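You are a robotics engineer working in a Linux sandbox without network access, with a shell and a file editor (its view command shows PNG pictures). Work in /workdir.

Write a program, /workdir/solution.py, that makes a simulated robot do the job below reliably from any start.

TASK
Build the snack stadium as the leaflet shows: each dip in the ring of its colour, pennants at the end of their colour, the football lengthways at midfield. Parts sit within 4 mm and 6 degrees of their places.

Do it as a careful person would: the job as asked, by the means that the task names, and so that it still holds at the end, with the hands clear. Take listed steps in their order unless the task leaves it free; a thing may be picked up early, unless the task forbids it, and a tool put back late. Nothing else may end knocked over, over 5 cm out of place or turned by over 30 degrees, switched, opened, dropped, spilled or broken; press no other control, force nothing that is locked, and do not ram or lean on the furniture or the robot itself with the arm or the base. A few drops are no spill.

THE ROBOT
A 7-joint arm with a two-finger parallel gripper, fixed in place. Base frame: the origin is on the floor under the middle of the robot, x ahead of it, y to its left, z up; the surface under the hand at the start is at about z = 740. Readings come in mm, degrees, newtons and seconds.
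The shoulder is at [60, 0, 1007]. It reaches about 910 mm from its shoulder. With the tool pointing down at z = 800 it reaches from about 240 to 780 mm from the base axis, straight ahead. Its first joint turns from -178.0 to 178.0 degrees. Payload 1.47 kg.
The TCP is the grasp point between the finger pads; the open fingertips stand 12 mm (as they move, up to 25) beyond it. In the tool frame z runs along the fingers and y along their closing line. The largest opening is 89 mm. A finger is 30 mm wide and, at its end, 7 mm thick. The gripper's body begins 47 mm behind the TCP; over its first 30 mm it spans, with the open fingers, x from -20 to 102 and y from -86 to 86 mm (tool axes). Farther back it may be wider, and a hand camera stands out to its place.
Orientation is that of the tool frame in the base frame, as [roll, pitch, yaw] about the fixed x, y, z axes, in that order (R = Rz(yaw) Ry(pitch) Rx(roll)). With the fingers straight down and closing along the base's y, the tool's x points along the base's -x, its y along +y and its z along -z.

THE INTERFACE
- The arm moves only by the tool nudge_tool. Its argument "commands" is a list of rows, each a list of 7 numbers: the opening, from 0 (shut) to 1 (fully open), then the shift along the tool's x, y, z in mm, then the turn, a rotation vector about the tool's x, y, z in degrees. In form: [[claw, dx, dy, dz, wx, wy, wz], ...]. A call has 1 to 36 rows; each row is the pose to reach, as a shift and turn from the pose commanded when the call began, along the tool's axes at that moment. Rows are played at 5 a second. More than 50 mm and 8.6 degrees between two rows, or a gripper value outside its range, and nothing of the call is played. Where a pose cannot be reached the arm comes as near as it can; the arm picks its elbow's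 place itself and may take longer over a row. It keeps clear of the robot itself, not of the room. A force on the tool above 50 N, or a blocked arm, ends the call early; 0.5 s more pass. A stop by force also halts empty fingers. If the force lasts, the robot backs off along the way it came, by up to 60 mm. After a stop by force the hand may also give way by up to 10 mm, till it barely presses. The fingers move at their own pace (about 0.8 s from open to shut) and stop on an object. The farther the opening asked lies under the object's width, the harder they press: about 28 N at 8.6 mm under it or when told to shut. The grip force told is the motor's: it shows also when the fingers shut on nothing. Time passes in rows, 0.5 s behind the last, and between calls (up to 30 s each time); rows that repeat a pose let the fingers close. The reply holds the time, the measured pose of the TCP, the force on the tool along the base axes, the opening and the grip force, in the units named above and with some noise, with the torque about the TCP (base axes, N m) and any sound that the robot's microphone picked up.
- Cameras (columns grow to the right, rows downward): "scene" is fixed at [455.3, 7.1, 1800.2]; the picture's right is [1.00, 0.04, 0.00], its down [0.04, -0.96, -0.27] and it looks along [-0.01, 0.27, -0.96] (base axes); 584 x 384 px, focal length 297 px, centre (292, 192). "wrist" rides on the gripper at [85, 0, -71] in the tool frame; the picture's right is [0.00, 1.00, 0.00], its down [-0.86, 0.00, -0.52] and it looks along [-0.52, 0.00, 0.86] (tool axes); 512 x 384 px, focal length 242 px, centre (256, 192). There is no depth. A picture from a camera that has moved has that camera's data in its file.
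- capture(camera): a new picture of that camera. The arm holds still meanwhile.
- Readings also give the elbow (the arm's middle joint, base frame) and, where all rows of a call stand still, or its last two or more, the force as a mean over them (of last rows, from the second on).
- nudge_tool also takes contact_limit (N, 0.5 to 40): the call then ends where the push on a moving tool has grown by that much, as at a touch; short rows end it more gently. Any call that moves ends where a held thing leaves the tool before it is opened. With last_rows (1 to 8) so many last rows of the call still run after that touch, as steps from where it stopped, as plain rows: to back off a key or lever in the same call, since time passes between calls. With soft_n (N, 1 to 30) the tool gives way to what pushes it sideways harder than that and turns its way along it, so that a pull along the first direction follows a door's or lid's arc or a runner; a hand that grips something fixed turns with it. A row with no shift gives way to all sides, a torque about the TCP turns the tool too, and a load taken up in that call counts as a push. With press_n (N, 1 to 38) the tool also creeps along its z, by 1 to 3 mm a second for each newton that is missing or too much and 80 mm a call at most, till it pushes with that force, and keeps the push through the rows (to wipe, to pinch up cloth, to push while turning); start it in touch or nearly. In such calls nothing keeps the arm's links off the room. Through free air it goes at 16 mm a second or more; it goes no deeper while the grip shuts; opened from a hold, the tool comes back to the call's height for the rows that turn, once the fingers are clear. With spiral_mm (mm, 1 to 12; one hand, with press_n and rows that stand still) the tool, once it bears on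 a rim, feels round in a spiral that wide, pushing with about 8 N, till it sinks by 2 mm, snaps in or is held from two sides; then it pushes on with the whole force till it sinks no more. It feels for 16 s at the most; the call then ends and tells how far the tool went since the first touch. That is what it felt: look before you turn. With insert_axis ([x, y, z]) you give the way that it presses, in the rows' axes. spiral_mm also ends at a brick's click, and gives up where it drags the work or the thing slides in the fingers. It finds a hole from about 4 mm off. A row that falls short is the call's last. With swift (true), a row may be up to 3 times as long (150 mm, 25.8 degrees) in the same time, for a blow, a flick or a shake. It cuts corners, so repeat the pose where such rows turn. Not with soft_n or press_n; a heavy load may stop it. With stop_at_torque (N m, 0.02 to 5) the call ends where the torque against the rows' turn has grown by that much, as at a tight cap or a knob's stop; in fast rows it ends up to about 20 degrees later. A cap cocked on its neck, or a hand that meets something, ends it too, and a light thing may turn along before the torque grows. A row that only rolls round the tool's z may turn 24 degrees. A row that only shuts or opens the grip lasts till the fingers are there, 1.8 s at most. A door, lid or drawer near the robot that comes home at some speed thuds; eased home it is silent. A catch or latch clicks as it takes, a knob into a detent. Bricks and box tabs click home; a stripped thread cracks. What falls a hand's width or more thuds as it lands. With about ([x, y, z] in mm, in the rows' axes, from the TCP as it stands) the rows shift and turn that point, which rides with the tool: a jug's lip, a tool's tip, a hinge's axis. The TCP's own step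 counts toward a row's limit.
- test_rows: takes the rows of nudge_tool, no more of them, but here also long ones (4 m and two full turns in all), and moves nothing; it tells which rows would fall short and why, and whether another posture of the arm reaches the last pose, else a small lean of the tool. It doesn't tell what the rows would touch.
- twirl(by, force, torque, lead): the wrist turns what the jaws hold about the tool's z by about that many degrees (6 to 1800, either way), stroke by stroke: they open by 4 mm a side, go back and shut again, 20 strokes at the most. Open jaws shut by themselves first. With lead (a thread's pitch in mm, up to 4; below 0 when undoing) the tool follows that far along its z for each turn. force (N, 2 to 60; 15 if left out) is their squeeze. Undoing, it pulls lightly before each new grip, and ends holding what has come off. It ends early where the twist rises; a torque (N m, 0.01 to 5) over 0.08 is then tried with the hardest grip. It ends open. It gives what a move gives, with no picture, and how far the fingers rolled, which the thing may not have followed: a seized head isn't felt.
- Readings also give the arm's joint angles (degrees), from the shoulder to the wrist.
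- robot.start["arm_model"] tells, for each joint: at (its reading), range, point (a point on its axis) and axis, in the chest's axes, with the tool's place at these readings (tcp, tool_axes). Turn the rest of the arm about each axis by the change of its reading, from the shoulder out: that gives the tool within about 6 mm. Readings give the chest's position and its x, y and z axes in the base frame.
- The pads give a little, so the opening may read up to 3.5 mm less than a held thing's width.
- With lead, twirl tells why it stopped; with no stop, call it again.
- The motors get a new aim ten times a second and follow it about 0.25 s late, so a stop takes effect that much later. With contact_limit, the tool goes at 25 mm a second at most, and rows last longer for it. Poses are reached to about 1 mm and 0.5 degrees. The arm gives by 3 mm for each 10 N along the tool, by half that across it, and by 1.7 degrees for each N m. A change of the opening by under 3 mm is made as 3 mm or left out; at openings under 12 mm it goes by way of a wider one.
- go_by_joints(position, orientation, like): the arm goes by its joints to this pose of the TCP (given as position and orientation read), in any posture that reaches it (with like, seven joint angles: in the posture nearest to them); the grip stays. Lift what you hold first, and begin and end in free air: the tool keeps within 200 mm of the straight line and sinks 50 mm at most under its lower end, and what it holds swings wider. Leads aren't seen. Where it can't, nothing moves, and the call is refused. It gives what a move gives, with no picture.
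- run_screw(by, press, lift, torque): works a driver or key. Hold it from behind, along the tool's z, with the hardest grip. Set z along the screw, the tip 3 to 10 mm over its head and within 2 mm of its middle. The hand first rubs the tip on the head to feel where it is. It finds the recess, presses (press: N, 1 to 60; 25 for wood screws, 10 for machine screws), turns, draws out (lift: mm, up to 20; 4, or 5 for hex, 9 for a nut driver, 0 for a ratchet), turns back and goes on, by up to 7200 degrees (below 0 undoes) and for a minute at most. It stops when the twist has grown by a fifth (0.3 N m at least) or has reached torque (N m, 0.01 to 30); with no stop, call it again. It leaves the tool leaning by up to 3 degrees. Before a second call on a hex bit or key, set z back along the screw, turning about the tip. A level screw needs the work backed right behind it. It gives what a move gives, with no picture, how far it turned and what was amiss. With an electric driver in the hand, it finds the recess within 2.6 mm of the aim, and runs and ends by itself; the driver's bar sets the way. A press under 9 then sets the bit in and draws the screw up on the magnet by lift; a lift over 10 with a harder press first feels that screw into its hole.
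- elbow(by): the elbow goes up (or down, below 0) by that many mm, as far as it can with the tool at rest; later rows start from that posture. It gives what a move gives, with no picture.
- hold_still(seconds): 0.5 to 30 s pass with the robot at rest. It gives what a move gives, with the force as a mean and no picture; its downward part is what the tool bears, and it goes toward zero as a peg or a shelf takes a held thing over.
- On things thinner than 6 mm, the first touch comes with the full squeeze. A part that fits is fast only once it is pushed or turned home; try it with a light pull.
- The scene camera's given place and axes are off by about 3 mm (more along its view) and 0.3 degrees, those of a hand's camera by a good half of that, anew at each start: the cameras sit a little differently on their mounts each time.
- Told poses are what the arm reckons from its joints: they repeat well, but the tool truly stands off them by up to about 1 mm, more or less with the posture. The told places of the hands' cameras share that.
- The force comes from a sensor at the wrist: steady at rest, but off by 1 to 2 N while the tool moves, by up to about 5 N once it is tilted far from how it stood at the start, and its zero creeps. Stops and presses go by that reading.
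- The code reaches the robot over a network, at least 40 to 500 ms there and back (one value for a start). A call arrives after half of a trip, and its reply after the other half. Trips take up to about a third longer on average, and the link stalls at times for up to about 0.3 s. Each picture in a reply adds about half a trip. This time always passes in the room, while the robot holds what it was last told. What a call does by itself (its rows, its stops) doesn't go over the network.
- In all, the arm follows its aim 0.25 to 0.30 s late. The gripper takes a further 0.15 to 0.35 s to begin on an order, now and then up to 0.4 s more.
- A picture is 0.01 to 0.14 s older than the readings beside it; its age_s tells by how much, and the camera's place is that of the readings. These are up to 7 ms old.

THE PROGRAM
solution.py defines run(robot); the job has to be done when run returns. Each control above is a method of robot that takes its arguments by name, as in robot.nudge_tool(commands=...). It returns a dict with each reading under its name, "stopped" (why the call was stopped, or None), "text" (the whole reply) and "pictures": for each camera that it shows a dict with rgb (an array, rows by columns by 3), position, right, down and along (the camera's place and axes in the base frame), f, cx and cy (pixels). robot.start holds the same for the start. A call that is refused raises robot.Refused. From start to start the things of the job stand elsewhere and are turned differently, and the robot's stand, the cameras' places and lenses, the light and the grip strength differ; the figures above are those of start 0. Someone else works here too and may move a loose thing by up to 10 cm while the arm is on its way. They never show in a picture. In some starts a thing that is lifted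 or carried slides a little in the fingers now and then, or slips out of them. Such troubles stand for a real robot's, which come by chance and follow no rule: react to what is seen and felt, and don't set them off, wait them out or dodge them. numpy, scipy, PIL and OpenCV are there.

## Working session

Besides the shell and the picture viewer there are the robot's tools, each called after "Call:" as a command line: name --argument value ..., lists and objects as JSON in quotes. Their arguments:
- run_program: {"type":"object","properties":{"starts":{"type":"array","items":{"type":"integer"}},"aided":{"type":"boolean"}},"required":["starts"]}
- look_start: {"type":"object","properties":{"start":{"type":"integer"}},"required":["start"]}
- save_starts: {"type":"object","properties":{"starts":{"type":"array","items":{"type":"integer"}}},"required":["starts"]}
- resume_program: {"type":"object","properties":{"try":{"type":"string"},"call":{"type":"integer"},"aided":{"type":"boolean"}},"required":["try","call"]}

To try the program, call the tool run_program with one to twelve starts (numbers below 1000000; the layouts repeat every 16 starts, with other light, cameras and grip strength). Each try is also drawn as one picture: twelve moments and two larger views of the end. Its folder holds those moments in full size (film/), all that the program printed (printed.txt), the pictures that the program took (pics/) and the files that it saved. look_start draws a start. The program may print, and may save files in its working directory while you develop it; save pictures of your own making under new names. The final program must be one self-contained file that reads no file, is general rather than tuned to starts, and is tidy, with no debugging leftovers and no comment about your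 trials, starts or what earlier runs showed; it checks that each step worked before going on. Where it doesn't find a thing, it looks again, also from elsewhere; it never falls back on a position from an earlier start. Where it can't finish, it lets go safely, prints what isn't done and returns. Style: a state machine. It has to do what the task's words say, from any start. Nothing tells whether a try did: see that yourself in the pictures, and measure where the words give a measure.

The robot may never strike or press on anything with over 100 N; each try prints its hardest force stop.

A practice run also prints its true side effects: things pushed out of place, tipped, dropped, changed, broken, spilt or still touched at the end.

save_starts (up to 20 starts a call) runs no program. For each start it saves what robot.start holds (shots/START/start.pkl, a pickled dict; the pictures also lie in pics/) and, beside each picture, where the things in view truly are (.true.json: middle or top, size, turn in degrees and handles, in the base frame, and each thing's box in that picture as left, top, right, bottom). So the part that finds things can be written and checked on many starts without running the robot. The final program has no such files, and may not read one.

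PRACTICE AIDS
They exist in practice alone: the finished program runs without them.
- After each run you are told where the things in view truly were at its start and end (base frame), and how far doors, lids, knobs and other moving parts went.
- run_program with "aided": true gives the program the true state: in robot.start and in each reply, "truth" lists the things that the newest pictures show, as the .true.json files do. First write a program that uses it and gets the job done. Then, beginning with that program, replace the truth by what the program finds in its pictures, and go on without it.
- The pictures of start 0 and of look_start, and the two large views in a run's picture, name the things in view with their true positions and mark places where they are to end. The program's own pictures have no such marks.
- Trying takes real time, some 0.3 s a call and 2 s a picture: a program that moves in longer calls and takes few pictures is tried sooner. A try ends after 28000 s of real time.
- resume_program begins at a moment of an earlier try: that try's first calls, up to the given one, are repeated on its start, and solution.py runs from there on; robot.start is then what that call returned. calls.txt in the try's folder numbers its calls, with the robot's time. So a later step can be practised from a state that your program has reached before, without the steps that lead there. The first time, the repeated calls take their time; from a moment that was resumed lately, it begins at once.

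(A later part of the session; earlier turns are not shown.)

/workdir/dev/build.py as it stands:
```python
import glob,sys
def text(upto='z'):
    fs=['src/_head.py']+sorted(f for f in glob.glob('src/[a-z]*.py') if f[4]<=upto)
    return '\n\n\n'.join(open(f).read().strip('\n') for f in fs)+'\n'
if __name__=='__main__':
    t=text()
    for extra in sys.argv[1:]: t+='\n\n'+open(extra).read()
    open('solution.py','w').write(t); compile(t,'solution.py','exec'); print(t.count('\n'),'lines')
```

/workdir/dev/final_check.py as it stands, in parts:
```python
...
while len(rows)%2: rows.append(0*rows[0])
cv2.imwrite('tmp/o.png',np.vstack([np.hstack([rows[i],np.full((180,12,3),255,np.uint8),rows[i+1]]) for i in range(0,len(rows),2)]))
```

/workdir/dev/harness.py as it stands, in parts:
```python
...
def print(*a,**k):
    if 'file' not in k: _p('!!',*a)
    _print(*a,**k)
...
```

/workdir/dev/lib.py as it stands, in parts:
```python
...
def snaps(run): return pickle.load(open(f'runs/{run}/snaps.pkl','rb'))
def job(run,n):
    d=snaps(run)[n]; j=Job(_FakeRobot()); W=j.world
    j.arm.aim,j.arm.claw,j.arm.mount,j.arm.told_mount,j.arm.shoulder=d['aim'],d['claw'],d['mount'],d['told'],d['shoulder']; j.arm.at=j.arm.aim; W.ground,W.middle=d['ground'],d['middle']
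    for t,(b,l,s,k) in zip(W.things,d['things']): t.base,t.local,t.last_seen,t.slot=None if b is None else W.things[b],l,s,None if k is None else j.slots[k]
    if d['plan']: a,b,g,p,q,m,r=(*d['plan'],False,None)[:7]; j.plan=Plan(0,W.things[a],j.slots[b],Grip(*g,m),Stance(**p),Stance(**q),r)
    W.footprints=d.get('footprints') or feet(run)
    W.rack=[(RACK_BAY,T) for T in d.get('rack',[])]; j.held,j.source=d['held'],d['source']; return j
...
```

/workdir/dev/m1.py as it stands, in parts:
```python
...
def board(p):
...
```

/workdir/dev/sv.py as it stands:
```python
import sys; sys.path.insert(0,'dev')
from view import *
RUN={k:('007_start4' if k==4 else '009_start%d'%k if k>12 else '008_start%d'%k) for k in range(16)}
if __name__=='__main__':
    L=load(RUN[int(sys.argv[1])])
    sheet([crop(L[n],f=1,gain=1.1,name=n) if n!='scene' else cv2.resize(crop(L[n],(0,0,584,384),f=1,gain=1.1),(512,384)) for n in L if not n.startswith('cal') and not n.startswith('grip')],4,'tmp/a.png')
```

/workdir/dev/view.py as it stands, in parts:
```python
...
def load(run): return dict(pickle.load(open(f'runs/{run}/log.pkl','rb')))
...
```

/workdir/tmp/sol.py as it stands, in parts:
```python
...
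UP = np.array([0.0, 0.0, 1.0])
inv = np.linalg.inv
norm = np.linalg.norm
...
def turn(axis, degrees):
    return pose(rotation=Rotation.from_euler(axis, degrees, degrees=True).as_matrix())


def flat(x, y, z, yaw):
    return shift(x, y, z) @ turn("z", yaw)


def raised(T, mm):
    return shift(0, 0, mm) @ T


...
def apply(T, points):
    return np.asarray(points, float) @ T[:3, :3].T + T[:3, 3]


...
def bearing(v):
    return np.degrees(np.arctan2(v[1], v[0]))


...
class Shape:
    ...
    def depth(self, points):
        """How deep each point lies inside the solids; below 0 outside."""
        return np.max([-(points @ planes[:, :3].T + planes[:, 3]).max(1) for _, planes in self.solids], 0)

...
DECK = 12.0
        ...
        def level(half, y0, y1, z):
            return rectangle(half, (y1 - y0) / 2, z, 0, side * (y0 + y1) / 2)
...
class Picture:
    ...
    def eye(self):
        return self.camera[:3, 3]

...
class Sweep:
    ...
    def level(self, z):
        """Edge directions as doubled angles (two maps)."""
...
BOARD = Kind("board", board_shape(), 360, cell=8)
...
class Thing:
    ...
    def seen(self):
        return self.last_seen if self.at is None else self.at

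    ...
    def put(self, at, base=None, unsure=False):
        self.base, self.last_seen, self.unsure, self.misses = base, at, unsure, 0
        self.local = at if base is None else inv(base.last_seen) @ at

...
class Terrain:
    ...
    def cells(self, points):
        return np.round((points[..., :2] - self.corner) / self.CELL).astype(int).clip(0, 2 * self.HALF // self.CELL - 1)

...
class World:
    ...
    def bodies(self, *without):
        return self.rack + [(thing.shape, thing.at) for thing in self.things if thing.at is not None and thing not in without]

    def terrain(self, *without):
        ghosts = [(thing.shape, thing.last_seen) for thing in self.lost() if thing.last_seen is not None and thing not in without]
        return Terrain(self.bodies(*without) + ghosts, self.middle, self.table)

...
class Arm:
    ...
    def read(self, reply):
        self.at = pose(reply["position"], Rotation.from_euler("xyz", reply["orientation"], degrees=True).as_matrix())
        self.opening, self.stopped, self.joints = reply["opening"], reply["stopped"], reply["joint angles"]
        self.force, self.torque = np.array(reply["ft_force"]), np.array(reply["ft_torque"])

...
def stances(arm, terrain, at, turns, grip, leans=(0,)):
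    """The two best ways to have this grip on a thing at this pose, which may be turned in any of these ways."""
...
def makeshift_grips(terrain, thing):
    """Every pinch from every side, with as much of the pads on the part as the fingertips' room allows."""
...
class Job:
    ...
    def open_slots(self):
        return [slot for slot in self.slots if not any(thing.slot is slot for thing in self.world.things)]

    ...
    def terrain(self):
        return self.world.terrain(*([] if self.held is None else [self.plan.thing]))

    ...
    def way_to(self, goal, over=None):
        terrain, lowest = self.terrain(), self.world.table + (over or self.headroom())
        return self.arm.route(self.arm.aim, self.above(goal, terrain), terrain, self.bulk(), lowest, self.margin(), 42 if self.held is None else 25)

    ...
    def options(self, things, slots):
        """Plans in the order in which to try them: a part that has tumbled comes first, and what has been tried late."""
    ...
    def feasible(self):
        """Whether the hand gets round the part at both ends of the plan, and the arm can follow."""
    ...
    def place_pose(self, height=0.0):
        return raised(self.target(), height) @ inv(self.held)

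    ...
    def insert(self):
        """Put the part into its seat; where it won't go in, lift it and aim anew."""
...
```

```bash
cd /workdir && cat tmp/cov.py; echo ------; cat tmp/drop1.py; echo ------; cat tmp/drop2.py; echo -----; cat tmp/stop3.py; ls runs | awk -F_ '{print $1}' | uniq -c | tail -22 | tr '\n' ' '; ls runs/*/snaps.pkl | wc -l
```

```text
import sys,glob; sys.path.insert(0,'dev')
from lib import *
import sol
done=set()
for run in sorted(glob.glob('runs/02[67]*')+glob.glob('runs/03[012]*'),reverse=True):
    run=run[5:]; lay=int(run.split('start')[1])%16
    if lay in done: continue
    try: S=snaps(run)
    except Exception: continue
    stages={}
    for n in sorted(S):
        d=S[n]
        if d['state']=='approach' and d['plan'] and 11<=d['plan'][1]<=14: stages.setdefault(sum(t[3] is not None for t in d['things']),n)
    if len(stages)<4: continue
    done.add(lay); out=[]
    for n in stages.values():
        j=job(run,n); W=j.world; t=j.plan.thing; kind=t.kind; slots=[s for s in j.open_slots() if s.kind is kind]
        ter=W.terrain(t); t0=time.process_time(); P=[p for _,p in perches(j.arm,W,ter,kind,slots)]; t1=time.process_time()
        at=W.level(flat(*W.free_spots(ter,j.arm.shoulder)[0][1],0,30),3)@turn('x',90)@inv(kind.shape.middle); t.put(at)
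        R=[p for p in islice(rightings(j.arm,W,t,slots),60) if p.rest[2,3]>W.table+50]
        out.append('%d/%d(%.0f) r%d(%.0f) %.0f+%.0fs'%(len(P[0]),len(P[1]),min([p[0] for p in P[0]]+[99]),len(R),min([p.cost for p in R]+[99]),t1-t0,time.process_time()-t1))
    print(lay,out,flush=True)
------
# scripted drops: pictures for the any-pose search
_RNG=np.random.default_rng(_SEED); _DROPS=[]
def _carry(self):
    arm,W,plan=self.arm,self.world,self.plan; k=plan.thing.kind
    if k.name.split()[-1] not in _WHICH or sum(d==k.name.split()[-1] for d in _DROPS)>=_WHICH[k.name.split()[-1]]:
        self.travel(self.place_pose()); return State.ALIGN
    _DROPS.append(k.name.split()[-1])
    way=self.way_to(self.place_pose()); n=int(len(way)*_RNG.uniform(*_FRAC))+1
    if _RNG.random()<_TILT:
        g=raised(arm.aim,45)@turn('y',_RNG.choice([35,-30]))@turn('x',_RNG.uniform(-20,20)); arm.settle(straight(arm.aim,self.above(g,self.terrain()))); last=arm.at@self.held; arm.set_jaws(FULL_OPENING)
    else:
        way=way[:min(n+5,36)]; rows=arm.rows(spaced(arm.aim,way))[:36]
        for r in rows[max(0,n-2):]: r[0]=min(1,(plan.grip.width+25)/89)
        arm.read(arm.robot.nudge_tool(commands=rows)); arm.aim=arm.at; arm.claw=rows[-1][0]*89; last=way[min(n,len(way)-1)]@self.held
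    self.held=None; plan.thing.put(last); plan.thing.lose()
    arm.settle(straight(arm.aim,self.above(arm.aim,self.terrain())))
    _p('DROPPED',k.name,last[:3,3],'from pic',len(_LOG)); _ST['state']='drop'
    self.look_around(np.r_[last[:2,3],W.table],330)
    for e in _LOG:
        if e['state']=='drop' and 'last' not in e: e['last']=last; e['drop']=len(_DROPS); e['rack']=[T for _,T in W.rack]
    plan.thing.last_seen=None; self.slots.remove(plan.slot) if k is not TOWER and k is not LONG_WALL else None
    if k in(TOWER,LONG_WALL): plan.slot.attempts=0
    if all(sum(d==q for d in _DROPS)>=m for q,m in _WHICH.items()): return State.END
    return State.CHOOSE
Job.carry=_carry; _wrap('carry')
_sn=_snap
def _snap(j,name):
    try: _sn(j,name)
    except ValueError: pass
------
# scripted drops early in the carry
_P=globals().get('_P',{'dip':.08,'post':.3,'football':.4,'tower':.15,'wall':.2,'scoreboard':.4,'pennant':.2}); _G={}
_c0=Job.carry
def _carry(self):
    arm,plan=self.arm,self.plan
    rng=_G.setdefault('rng',np.random.default_rng(int(abs(arm.robot.start['position'][0])*10)+globals().get('_SEED',0)))
    if plan.slot.attempts==1 and self.tries==0 and plan.rest is None and self.source[2,2]>.99 and rng.random()<_P.get(plan.thing.kind.name.split()[-1],0):
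        way=spaced(arm.aim,self.way_to(self.place_pose())); k=int(rng.integers(0,11)); way=([arm.aim]*3 if k==0 else way[:k+3]); rows=arm.rows(way)
        for r in rows[max(0,k-2):]: r[0]=min(1,(plan.grip.width+22)/89)
        _ST['state']='carry'; _p('!! SCRIPTED DROP',plan.thing.kind.name,k)
        arm.read(arm.robot.nudge_tool(commands=rows)); arm.aim=arm.at; arm.claw=rows[-1][0]*89
        raise Interrupted('scripted')
    return _c0(self)
Job.carry=_carry
-----
_STOP=lambda j,name: _ST['t']>3600
      1 033       1 034       1 035       1 036       1 037       1 038       1 039       1 040       1 041       1 042       4 043       1 044       6 045       6 047       8 048      12 049      12 050       1 051       1 052       1 053       1 054      12 055 87
```

```bash
cd /workdir && sed -n 40,100p dev/lib.py; for r in runs/04[5789]_* runs/03*; do [ -f $r/snaps.pkl ] && echo -n "$(basename $r):$(( $(echo $r | sed 's/.*start//') % 16 )) "; done
```

```text
            if refit is not None:
                K=inv(h[m:,m:]+np.diag(1/np.square(refit))); H+=h[:m,:m]-h[:m,m:]@K@h[m:,:m]; g+=b[:m]
            else: H+=h; g+=b
        d=np.linalg.solve(H,g)*1.3
        for k,x in zip(free,d): par[k]+=x
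    print('med %.2f n %d'%(np.median(np.abs(res)),len(res)),' '.join('%s=%.2f(%.2f)'%(k,par[k],x) for k,x in zip(free,np.sqrt(np.diag(inv(H)))*.5)))
    return par
def log(run): return pickle.load(open(f'runs/{run}/log.pkl','rb'))
KINDS={k.name:k for k in [BOARD,LEAFLET,HOLDER,GOAL,FOOTBALL,TOWER,LONG_WALL,SHORT_WALL,SCOREBOARD,*DIPS.values(),*PENNANTS.values()]}
def lpic(e,mount=None,gains=None):
    shot=dict(e['shot'],rgb=cv2.imdecode(e['shot']['rgb'],1)); tool=told_camera(shot)@inv(e['told'])
    if 'pos' in e: tool[:3,3]=e['pos']
    return Picture(shot,tool@e['told']@(e['mount'] if mount is None else mount),tool,e['opening'],e.get('gains',np.ones(3)) if gains is None else gains)
def lbodies(e): return [(KINDS[n].shape,T) for n,T,_ in e['things'] if T is not None]
class _FakeRobot:
    Refused=Exception
    def __init__(s): s.start=pickle.load(open('shots/0/start.pkl','rb'))
def snaps(run): return pickle.load(open(f'runs/{run}/snaps.pkl','rb'))
def job(run,n):
    d=snaps(run)[n]; j=Job(_FakeRobot()); W=j.world
    j.arm.aim,j.arm.claw,j.arm.mount,j.arm.told_mount,j.arm.shoulder=d['aim'],d['claw'],d['mount'],d['told'],d['shoulder']; j.arm.at=j.arm.aim; W.ground,W.middle=d['ground'],d['middle']
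    for t,(b,l,s,k) in zip(W.things,d['things']): t.base,t.local,t.last_seen,t.slot=None if b is None else W.things[b],l,s,None if k is None else j.slots[k]
    if d['plan']: a,b,g,p,q,m,r=(*d['plan'],False,None)[:7]; j.plan=Plan(0,W.things[a],j.slots[b],Grip(*g,m),Stance(**p),Stance(**q),r)
    W.footprints=d.get('footprints') or feet(run)
    W.rack=[(RACK_BAY,T) for T in d.get('rack',[])]; j.held,j.source=d['held'],d['source']; return j
def feet(run):
    S=snaps(run); d=next(S[n] for n in sorted(S) if S[n]['state']=='choose'); W=World(leaflet_steps(),d['middle'])
    if run[-6:]=='start8' and run[:3]!='026': return feet('026_start8')
    if run[-7:]=='start10' and run[:3]!='026': return feet('026_start10')
    return [apply(s,t.shape.corners[t.shape.corners[:,2]<3] if t.kind not in WALLS else [(0,0,0)]) for t,(b,l,s,k) in zip(W.things,d['things']) if s is not None]
045_start25:9 045_start29:13 045_start30:14 045_start31:15 045_start32:0 045_start33:1 047_start31:15 047_start34:2 047_start35:3 047_start36:4 047_start37:5 047_start38:6 048_start36:4 048_start39:7 048_start40:8 048_start41:9 048_start42:10 048_start43:11 048_start44:12 048_start45:13 049_start46:14 049_start47:15 049_start48:0 049_start49:1 049_start50:2 049_start51:3 049_start52:4 049_start53:5 049_start54:6 049_start55:7 049_start56:8 049_start57:9 030_start11:11 030_start12:12 030_start13:13 030_start14:14 030_start7:7 030_start9:9 031_start16:0 031_start17:1 031_start18:2 031_start19:3 031_start20:4 031_start21:5 032_start16:0 032_start17:1 032_start21:5 032_start22:6 032_start23:7 032_start24:8 033_start17:1 034_start17:1 035_start17:1 036_start17:1 037_start17:1 038_start17:1 039_start17:1 
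```

```bash
cd /workdir && cat > tmp/cov2.py <<'E'
"""sample landing poses along carries"""
import sys,glob; sys.path.insert(0,'dev')
from lib import *
rng=np.random.default_rng(1)
runs=[r[5:] for r in sorted(glob.glob('runs/049_*'))+sorted(glob.glob('runs/048_start4[2-5]'))]
def lying(kind,heading):
    n=kind.name.split()[-1]; c=lambda *o:o[rng.integers(len(o))]
    if n=='wall': return turn('z',heading+rng.normal(0,12))@turn('x',c(90,-90))
    yaw=turn('z',rng.uniform(0,360))
    if n=='dip': return yaw@c(np.eye(4),np.eye(4),turn('y',90),turn('x',180))
    if n=='post': return yaw@c(np.eye(4),turn('y',90),turn('x',73),turn('x',73))
    if n=='football': return yaw@turn('x',rng.uniform(0,360))
    if n=='tower': return yaw@c(np.eye(4),turn('y',90),turn('y',90))
    if n=='scoreboard': return yaw@c(np.eye(4),turn('x',90),turn('x',-90))
    return yaw@turn('x',c(90,-90))
def clash(W,t,at):
    pts=apply(at,t.shape.skin)
    for s,T in W.bodies(t):
        if norm(T[:2,3]-at[:2,3])<450 and (s.depth(apply(inv(T),pts)).max()>0.3 or t.shape.depth(apply(inv(at)@T,s.skin)).max()>0.3): return True
    return False
def settle(W,t,R,xy):
    at=W.level(flat(*xy,0,0))@R@inv(t.shape.middle); low=apply(at,t.shape.corners)[:,2].min()
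    onboard=(BOARD.shape.depth(apply(inv(W.board.at),[(*xy,0)])*(1,1,0)+UP)[0]>5)
    return raised(at,W.level(flat(*xy,0,0))[2,3]+(DECK+.8)*onboard+.1-low)
out=[]
for run in runs:
    S=snaps(run); seen=set()
    for n in sorted(S):
        d=S[n]
        if d['state']!='carry' or d['plan'][6] is not None or d['plan'][5] or d['plan'][0] in seen: continue
        seen.add(d['plan'][0]); j=job(run,n); W=j.world; t=j.plan.thing; j.arm.joints=[0]*7
        way=j.way_to(j.place_pose()); T=way[rng.integers(len(way))]@j.held
        R=lying(t.kind,bearing(T[:3,0])); xy=(T@t.shape.middle)[:2,3]+rng.normal(0,18,2); pushed=None
        a0=rng.uniform(0,360)
        for r in range(0,70,3):
            for a in ([0] if r==0 else range(0,360,45)):
                at=settle(W,t,R,xy+r*turn('z',a0+a)[:2,0])
                if not clash(W,t,at): pushed=r; break
            if pushed is not None: break
        out.append((run,n,t.kind.name,None if pushed is None else at,pushed))
    print(run,len(out),flush=True)
pickle.dump(out,open('tmp/landings.pkl','wb'))
E
timeout 570 python tmp/cov2.py | tail -2
cat > tmp/cov3.py <<'E'
import sys; sys.path.insert(0,'dev')
from lib import *
L=pickle.load(open('tmp/landings.pkl','rb')); part=int(sys.argv[1]); only=pickle.load(open(sys.argv[2],'rb')) if len(sys.argv)>2 else range(len(L))
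for i in list(only)[part::2]:
    run,n,name,at,pushed=L[i]
    if at is None: print(i,name,'|no room',flush=True); continue
    j=job(run,n); W=j.world; t=j.plan.thing; j.held=None; j.arm.joints=[0]*7; j.arm.reaches=lambda p:True; t.put(at); t0=time.process_time()
    slots=[s for s in j.open_slots() if s.kind is t.kind]; ok=None
    for j.plan in j.options([t],slots):
        if j.feasible(): ok=j.plan; break
    print(i,name,'|','pushed' if pushed else 'free','OK %.0f'%ok.cost if ok else 'STUCK','%.0fs'%(time.process_time()-t0),flush=True)
E
(python tmp/cov3.py 0 > tmp/cov_0.txt 2>&1 &) ; sleep 3; (python tmp/cov3.py 1 > tmp/cov_1.txt 2>&1 &) ; sleep 5; echo started
```

```text
048_start44 300
048_start45 320
started
```

```bash
cd /workdir && sleep 420; cat tmp/cov_?.txt | wc -l; cat tmp/cov_?.txt | awk -F'|' '{n=split($1,a," "); split($2,b," "); print a[n], b[1], b[2]}' | sort | uniq -c
```

```text
320
     11 dip free OK
     27 dip no room
     25 dip pushed OK
      1 dip pushed STUCK
     10 football free OK
      4 football no room
      1 football pushed OK
      1 football pushed STUCK
      7 pennant free OK
      1 pennant free STUCK
      7 pennant no room
     32 pennant pushed OK
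     17 pennant pushed STUCK
      8 post free OK
      1 post free STUCK
     17 post no room
      6 post pushed OK
      6 scoreboard free OK
      1 scoreboard free STUCK
      4 scoreboard no room
      3 scoreboard pushed OK
      2 scoreboard pushed STUCK
     19 tower free OK
      6 tower no room
     39 tower pushed OK
      1 wall free OK
     40 wall no room
      6 wall pushed OK
     17 wall pushed STUCK
```

```bash
cd /workdir && grep -n "def board_shape" -A32 src/b_shapes.py; grep -n "def pennant_shape" -A22 src/b_shapes.py; grep -n "def depth" -A8 src/b_shapes.py; grep -n "^DECK\|^TOWER_HEIGHT\|^WALL_HEIGHT" src/*.py; cat tmp/y5.py | head -20
```

```text
146:def board_shape():
147-    s = Shape(4)
148-    s.box(169.4, 129.5, 0, DECK - 0.3, edges=False)
149-    s.loop(rectangle(169.4, 129.5, DECK - 0.3))
150-    s.loop(rectangle(132.5, 39.4, DECK + 0.55))
151-    for colour, (x, y) in RINGS.items():
152-        s.solid(circle(27.5, DECK, x, y), circle(27.5, DECK + 6, x, y))
153-        s.paint(colour, span(x - 12, x + 12, 8), span(y - 12, y + 12, 8), [DECK], 0.5)
154-    for places, half, top, height in ((CORNERS, 6.05, 4.25, 30.3), (GOAL_PEGS, 5.05, 3.2, 12.4)):
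155-        for x, y in places:
156-            foot, neck, head = (rectangle(w, w, DECK + z, x, y) for w, z in ((half, 0), (half, height - 3.2), (top, height)))
157-            s.solid(foot, neck, head)
158-            s.cage(foot, neck)
159-    s.paint("grass", span(-83, 83, 18.5), span(-30, 30, 10), [DECK])
160-    s.paint("blue", [-125, -100], span(-30, 30, 6), [DECK])
161-    s.paint("orange", [125, 100], span(-30, 30, 6), [DECK])
162-    s.paint("wood", span(-120, 120, 10), [-116, 116], [DECK])
163-    return s
164-
165-
166-def dip_shape(colour):
167-    s = Shape(slate=0, **{colour: 35})
168-    s.lathe([22.2, 23.6], [2, 30])
169-    s.solid(circle(24.6, 31), circle(24.6, 35.4))
170-    s.ring(21.25, 0.8)
171-    s.ring(25, 35.5)
172-    s.ring(22.65, 35.5)
173-    s.filling(22.35, 32.9, 35.5)
174-    s.paint(colour, span(-12, 12, 4), span(-12, 12, 4), [35.5])
175-    return s
176-
177-
178-def goal_shape():
246:def pennant_shape(colour):
247-    """The flag points along x."""
248-    s = Shape(2, wood=0, **{colour: 55})
249-    s.lathe([5.85, 5.85], [1, 54.6])
250-    s.lathe([6.05, 6.05], [54.6, 86.9])
251-    for r, z in ((5.85, 0.5), (6.05, 54.6), (6.05, 86.9), (4.2, 89.6)):
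252-        s.ring(r, z)
253-    s.solid(circle(5.8, 86.9, n=8), circle(4.2, 89.6, n=8))
254-    flag = np.array([(6, 0, 56.3), (48.8, 0, 70.2), (6, 0, 84.7)])
255-    s.solid(flag + (0, 1, 0), flag - (0, 1, 0))
256-    for y in (-1, 1):
257-        s.line(flag[0] + (0, y, 0), flag[1] + (0, y, 0))
258-        s.line(flag[1] + (0, y, 0), flag[2] + (0, y, 0))
259-    s.paint("wood", [-2, 0, 2], [-2, 0, 2], [89])
260-    s.paint(colour, span(8, 40, 2), [0], [70])
261-    s.paint(colour, span(8, 20, 2), [0], [64], 0.5)
262-    s.paint(colour, span(8, 20, 2), [0], [77], 0.5)
263-    return s
264-
265-
266-def holder_shape():
267-    s = Shape(4)
268-    s.box(82, 22, 0, 28)
115:    def depth(self, points):
116-        """How deep each point lies inside the solids; below 0 outside."""
117-        return np.max([-(points @ planes[:, :3].T + planes[:, 3]).max(1) for _, planes in self.solids], 0)
118-
119-    def outline(self, eye):
120-        """Edge points and their directions for an eye given in the thing's frame."""
121-        points, directions = [self.points], [self.directions]
122-        for frame, r, z, slope in self.lathes:
123-            e = apply(inv(frame), eye)
src/b_shapes.py:139:DECK = 12.0
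src/b_shapes.py:143:TOWER_HEIGHT, WALL_HEIGHT, FOOTBALL_AXIS = 75.0, 58.0, 17.9
import sys,glob; sys.path.insert(0,'dev')
from replay import *
import sol; fh=sol.flag_headings
for r in sorted(glob.glob('runs/050_*')):
    res=[]
    for f in ((lambda *a:[]),fh):
        sol.flag_headings=f; W,a,b=begin(r[5:]); t0=time.time(); W.find(W.lost(),a,W.middle,600)
        res.append(([t.at for t in W.things if t.kind in PENNANTS.values()],[t.kind.name for t in W.lost()],time.time()-t0))
    print(r[5:],res[0][1],res[1][1],'%.0f>%.0fs'%(res[0][2],res[1][2]),[None if B is None else np.round(min(gap(A,B) for A in res[0][0] if A is not None),1).tolist() for B in res[1][0]],flush=True)
```

```bash
cd /workdir && python - <<'E'
s=open('tmp/cov2.py').read()
s=s.replace("onboard=(BOARD.shape.depth(apply(inv(W.board.at),[(*xy,0)])*(1,1,0)+UP)[0]>5)","onboard=(abs(apply(inv(W.board.at),(*xy,W.table))[:2])<(165,125)).all()")
s=s.replace("for r in range(0,70,3):","for r in list(range(0,60,3))+list(range(60,130,6)):")
open('tmp/cov2.py','w').write(s)
E
timeout 570 python tmp/cov2.py | tail -1; (python tmp/cov3.py 0 > tmp/cov_0.txt 2>&1 &) ; sleep 3; (python tmp/cov3.py 1 > tmp/cov_1.txt 2>&1 &) ; sleep 2
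```

```text
048_start45 320
```

```bash
cd /workdir && for i in $(seq 56); do pgrep -f cov3.py >/dev/null || break; sleep 10; done; cat tmp/cov_?.txt | wc -l; cat tmp/cov_?.txt | awk -F'|' '{n=split($1,a," "); split($2,b," "); print a[n], b[1], b[2]}' | sort | uniq -c
```

```text
320
     29 dip free OK
     35 dip pushed OK
     13 football free OK
      1 football free STUCK
      1 football pushed OK
      1 football pushed STUCK
      7 pennant free OK
      4 pennant free STUCK
     33 pennant pushed OK
     20 pennant pushed STUCK
     15 post free OK
      1 post free STUCK
     13 post pushed OK
      3 post pushed STUCK
      6 scoreboard free OK
      1 scoreboard free STUCK
      6 scoreboard pushed OK
      3 scoreboard pushed STUCK
     23 tower free OK
     40 tower pushed OK
      1 tower pushed STUCK
      1 wall free OK
     20 wall no room
     17 wall pushed OK
     26 wall pushed STUCK
```

```bash
cd /workdir && cat > tmp/cov4.py <<'E'
import sys,re; sys.path.insert(0,'dev')
from lib import *
L=pickle.load(open('tmp/landings.pkl','rb'))
stuck=sorted(int(l.split()[0]) for f in ('tmp/cov_0.txt','tmp/cov_1.txt') for l in open(f) if 'STUCK' in l)
if len(sys.argv)>1: pickle.dump(stuck,open(sys.argv[1],'wb'))
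tiles=[]
for i in stuck:
    run,n,name,at,pushed=L[i]; j=job(run,n); W=j.world; t=j.plan.thing; t.put(at); ter=W.terrain(t)
    G=list(makeshift_grips(ter,t)); ok=sum(bool(stances(j.arm,ter,t.at,[tu],g)) for tu,g in G[::1])
    c=ter.cells(t.centre); h=ter.maps[0][c[0]-80:c[0]+80,c[1]-80:c[1]+80]-W.table
    im=cv2.applyColorMap(np.clip(h*2.2+20*(h>2),0,255).astype(np.uint8),cv2.COLORMAP_BONE)
    for a,b in ter.cells(apply(at,t.shape.skin))-c+80: im[min(a,159),min(b,159)]=(0,0,255)
    cv2.putText(im,'%d %s'%(i,name.split()[-1][:4]),(2,12),0,.42,(0,255,255),1); cv2.putText(im,'g%d p%d'%(len(G),ok),(2,155),0,.42,(0,255,255),1)
    im[:,-1]=im[-1]=255; tiles.append(im)
while len(tiles)%9: tiles.append(0*tiles[0])
cv2.imwrite('tmp/o.png',np.vstack([np.hstack(tiles[i:i+9]) for i in range(0,len(tiles),9)]))
E
timeout 570 python tmp/cov4.py tmp/stuck0.pkl; grep -h "left the tool\|not in the hand" runs/04[3-9]*/printed.txt runs/05*/printed.txt | cut -c1-80 | sort | uniq -c
```

```text
      2 Interrupted in CARRY: stopped in row 10: the held thing left the tool; the comma
      1 Interrupted in CARRY: stopped in row 11: the held thing left the tool; the comma
      2 Interrupted in CARRY: stopped in row 12: the held thing left the tool; the comma
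      1 Interrupted in CARRY: stopped in row 13: the held thing left the tool; the comma
      1 Interrupted in CARRY: stopped in row 14: the held thing left the tool; the comma
      1 Interrupted in CARRY: stopped in row 15: the held thing left the tool; the comma
      1 Interrupted in CARRY: stopped in row 17: the held thing left the tool; the comma
      2 Interrupted in CARRY: stopped in row 19: the held thing left the tool; the comma
      1 Interrupted in CARRY: stopped in row 1: the held thing left the tool; the comman
      3 Interrupted in CARRY: stopped in row 5: the held thing left the tool; the comman
      2 Interrupted in CARRY: stopped in row 6: the held thing left the tool; the comman
      1 Interrupted in CARRY: stopped in row 8: the held thing left the tool; the comman
      2 Interrupted in CARRY: stopped in row 9: the held thing left the tool; the comman
      1 Interrupted in GRASP: stopped in row 5: the held thing left the tool; the comman
```

View /workdir/tmp/o.png

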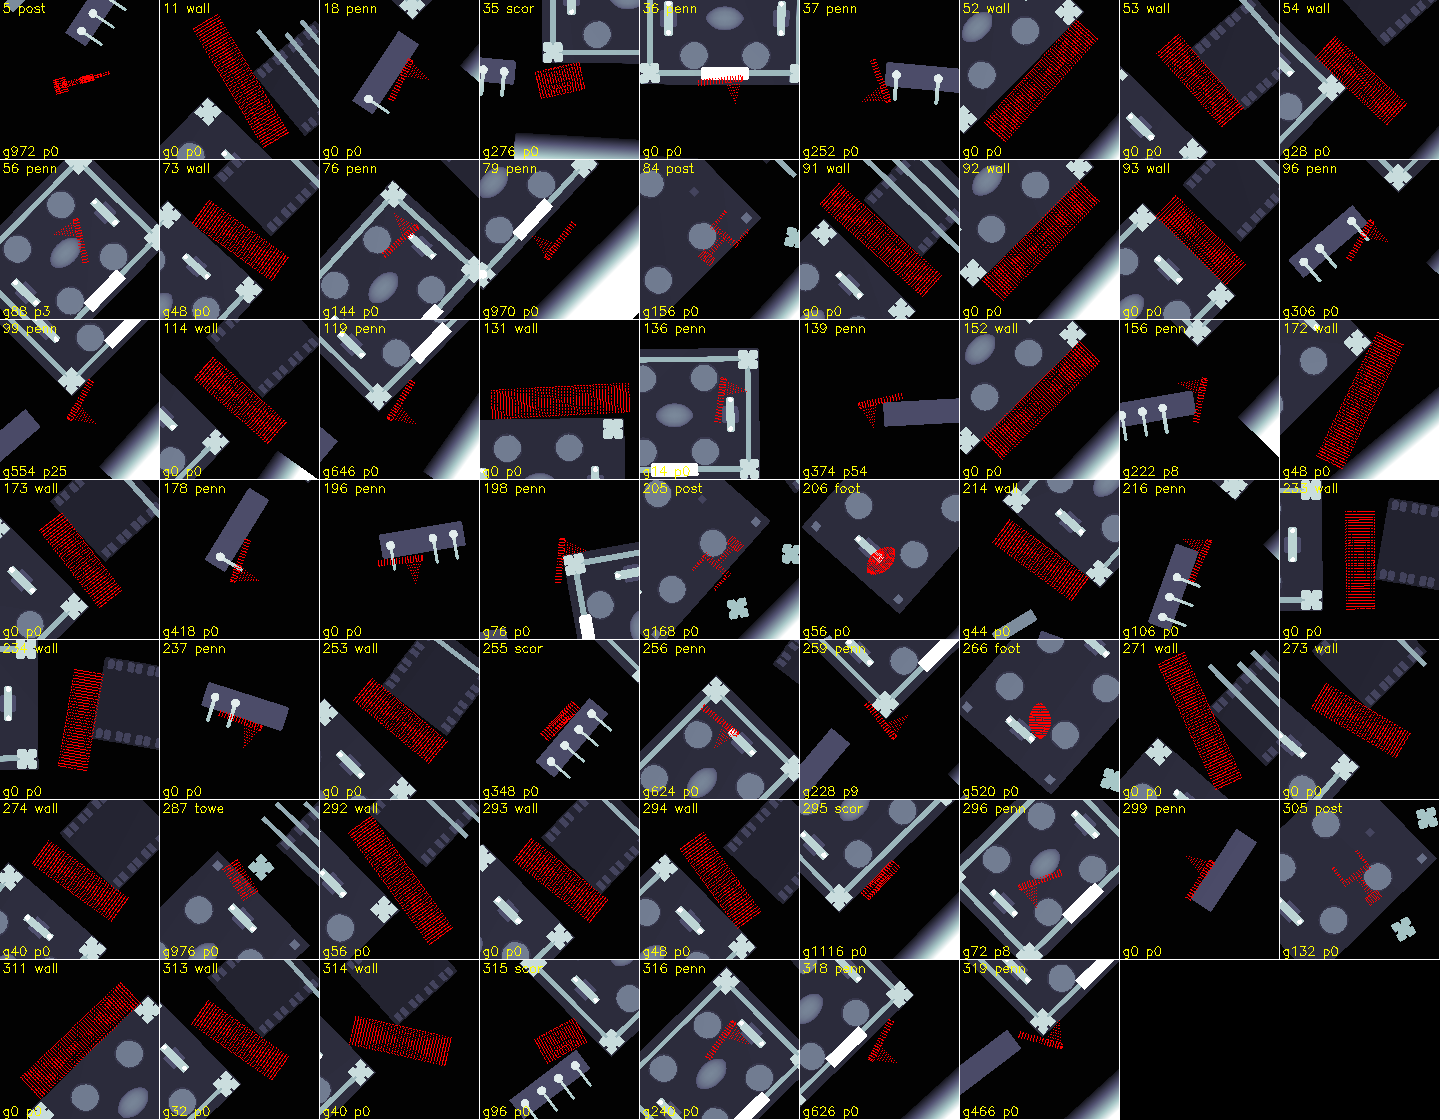

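```bash
cd /workdir && cat src/_head.py src/a_geometry.py; sed -n 1,118p src/b_shapes.py; cat dev/ed.py
```

```text
"""Builds the snack stadium of the leaflet."""

from contextlib import suppress
from dataclasses import dataclass, field
from enum import Enum, auto
from functools import cached_property, lru_cache
from itertools import chain, islice, product

import cv2
import numpy as np
from scipy.optimize import least_squares
from scipy.spatial import ConvexHull
from scipy.spatial.transform import Rotation
# ---------------------------------------------------------------- geometry

UP = np.array([0.0, 0.0, 1.0])
inv = np.linalg.inv
norm = np.linalg.norm


def pose(position=(0, 0, 0), rotation=np.eye(3)):
    T = np.eye(4)
    T[:3, :3], T[:3, 3] = rotation, position
    return T


def shift(x, y, z):
    return pose((x, y, z))


def turn(axis, degrees):
    return pose(rotation=Rotation.from_euler(axis, degrees, degrees=True).as_matrix())


def flat(x, y, z, yaw):
    return shift(x, y, z) @ turn("z", yaw)


def raised(T, mm):
    return shift(0, 0, mm) @ T


def twist(step):
    """The pose of six numbers: a shift in mm and a rotation vector in degrees."""
    return pose(step[:3], Rotation.from_rotvec(step[3:], degrees=True).as_matrix())


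def twists(steps):
    poses = np.tile(np.eye(4), (len(steps), 1, 1))
    poses[:, :3, :3], poses[:, :3, 3] = Rotation.from_rotvec(steps[:, 3:], degrees=True).as_matrix(), steps[:, :3]
    return poses


def untwist(T):
    return np.r_[T[:3, 3], Rotation.from_matrix(T[:3, :3]).as_rotvec(degrees=True)]


def apply(T, points):
    return np.asarray(points, float) @ T[:3, :3].T + T[:3, 3]


def unit(v):
    return v / np.maximum(norm(v, axis=-1, keepdims=True), 1e-9)


def wrap(degrees):
    return (degrees + 180) % 360 - 180


def bearing(v):
    return np.degrees(np.arctan2(v[1], v[0]))


def swing(a, b):
    """The smallest turn that takes direction a to direction b."""
    axis = np.cross(a, b)
    return twist(np.r_[0, 0, 0, unit(axis) * np.degrees(np.arctan2(norm(axis), a @ b))])


def about(point, T):
    return shift(*point) @ T @ shift(*-np.asarray(point, float))


def gap(A, B):
    """Distance in mm and angle in degrees between two poses."""
    step = untwist(inv(A) @ B)
    return norm(step[:3]), norm(step[3:])
# ---------------------------------------------------------------- shapes

def rectangle(hx, hy, z, x=0, y=0):
    return np.array([(x + a * hx, y + b * hy, z) for a, b in ((1, 1), (-1, 1), (-1, -1), (1, -1))], float)


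def circle(r, z, x=0, y=0, n=16):
    a = np.arange(n) * 2 * np.pi / n
    return np.c_[x + r * np.cos(a), y + r * np.sin(a), np.full(n, z)]


def lattice(*axes):
    return np.stack(np.meshgrid(*axes, indexing="ij"), -1).reshape(-1, len(axes)).astype(float)


def span(low, high, step):
    return np.linspace(low, high, int(np.ceil((high - low) / step)) + 1)


class Shape:
    """A rigid thing in its own frame: edges to look for, convex solids, and spots of known paint."""

    def __init__(self, spacing=2.5, **coats):
        """Coats name the paints of its surface, each with the height where it begins."""
        self.spacing, self.coats = spacing, coats
        self.points = self.directions = self.corners = np.zeros((0, 3))
        self.lathes, self.fillings, self.solids, self.spots, self.marks = [], [], [], [], []

    def edges(self, points, directions):
        self.points = np.r_[self.points, points]
        self.directions = np.r_[self.directions, unit(np.broadcast_to(directions, points.shape))]

    def line(self, a, b):
        length = norm(b - a)
        rim = min(2.0, 0.3 * length)
        self.edges(a + unit(b - a) * span(rim, length - rim, self.spacing)[:, None], b - a)

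    def loop(self, corners):
        for a, b in zip(corners, np.roll(corners, -1, 0)):
            self.line(a, b)

    def ring(self, r, z, x=0, y=0):
        points = circle(r, z, x, y, max(12, int(6.3 * r / self.spacing)))
        self.edges(points, np.cross(UP, points - (x, y, z)))

    def solid(self, *corners):
        corners = np.concatenate(corners)
        self.solids.append((corners, np.unique(ConvexHull(corners).equations.round(4), axis=0)))
        self.corners = np.r_[self.corners, corners]

    def cage(self, a, b):
        self.loop(a)
        self.loop(b)
        for p, q in zip(a, b):
            self.line(p, q)

    def box(self, hx, hy, z0, z1, x=0, y=0, edges=True):
        ends = rectangle(hx, hy, z0, x, y), rectangle(hx, hy, z1, x, y)
        self.solid(*ends)
        if edges:
            self.cage(*ends)

    def lathe(self, radii, heights, frame=np.eye(4)):
        """A convex body of revolution about the frame's z; its edges depend on the viewpoint."""
        z = span(heights[0], heights[-1], self.spacing)
        r = np.interp(z, heights, radii)
        self.lathes.append((frame, (r[1:] + r[:-1]) / 2, (z[1:] + z[:-1]) / 2, np.diff(r) / np.diff(z)))
        self.solid(*(apply(frame, circle(0.97 * a, b, n=12)) for a, b in list(zip(radii, heights))))

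    def filling(self, r, z, brim):
        """The edge of what fills a cup, which shows only against the far wall."""
        self.fillings.append((circle(r, z, n=int(6.3 * r / self.spacing)), r, brim))

    def paint(self, name, xs, ys, zs, weight=1.0):
        """Spots that show this paint, or with a negative weight spots that must not."""
        self.spots.append((name, lattice(xs, ys, zs), weight))

    def mark(self, normal, light, dark, hue=(0.3, 0.4, 0.3)):
        """Spots on one face that are light and dark in this hue; they tell apart poses with the same outline."""
        self.marks.append((np.array(normal, float), hue, light, dark))

    @cached_property
    def middle(self):
        return shift(0, 0, self.corners[:, 2].max() / 2)

    @cached_property
    def skin(self):
        """Points all over the solids' faces."""
        points = []
        for corners, _ in self.solids:
            for a, b, c in corners[ConvexHull(corners).simplices]:
                n = int(max(norm(b - a), norm(c - a), norm(c - b)) / 6) + 1
                u, v = lattice(range(n + 1), range(n + 1)).T / n
                points.append((a + np.outer(u, b - a) + np.outer(v, c - a))[u + v < 1.001])
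        points = np.concatenate(points)
        return points[np.unique(np.round(points / 3), axis=0, return_index=True)[1]]

    @cached_property
    def rests(self):
        """The turns in which it can lie on a level top, and how likely each is."""
        hull, centre = ConvexHull(self.corners), self.skin.mean(0)
        planes, face = np.unique(hull.equations.round(2), axis=0, return_inverse=True)
        a, b, c = self.corners[hull.simplices].transpose(1, 0, 2)
        normals = unit(planes[:, :3])
        feet = centre + normals * ((self.corners - centre) @ normals.T).max(0)[:, None]
        stable = (feet @ hull.equations[:, :3].T + hull.equations[:, 3]).max(1) < 0.5
        weights = np.sqrt(np.bincount(face.ravel(), norm(np.cross(b - a, c - a), axis=1)))[stable]
        return np.array([swing(normal + 1e-6, -UP) for normal in normals[stable]]), weights / weights.sum()

    def unlike(self, A, B):
        """How far the thing sticks out of itself between two poses, or its ends are apart."""
        step = inv(A) @ B
        return max(-self.depth(apply(step, self.corners)).min(), norm(step[:3, 2] - UP) * self.middle[2, 3])

    def depth(self, points):
        """How deep each point lies inside the solids; below 0 outside."""
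        return np.max([-(points @ planes[:, :3].T + planes[:, 3]).max(1) for _, planes in self.solids], 0)

def sub(f,a,b):
    f='src/'+f if '/' not in f else f
    s=open(f).read(); assert s.count(a)==1,(f,a,s.count(a)); open(f,'w').write(s.replace(a,b))
def cut(f,a,b,new):
    f='src/'+f if '/' not in f else f
    s=open(f).read(); assert s.count(a)==1,(f,a,s.count(a)); i=s.index(a); k=s.index(b,i+1) if b else len(s); open(f,'w').write(s[:i]+new+s[k:])
```

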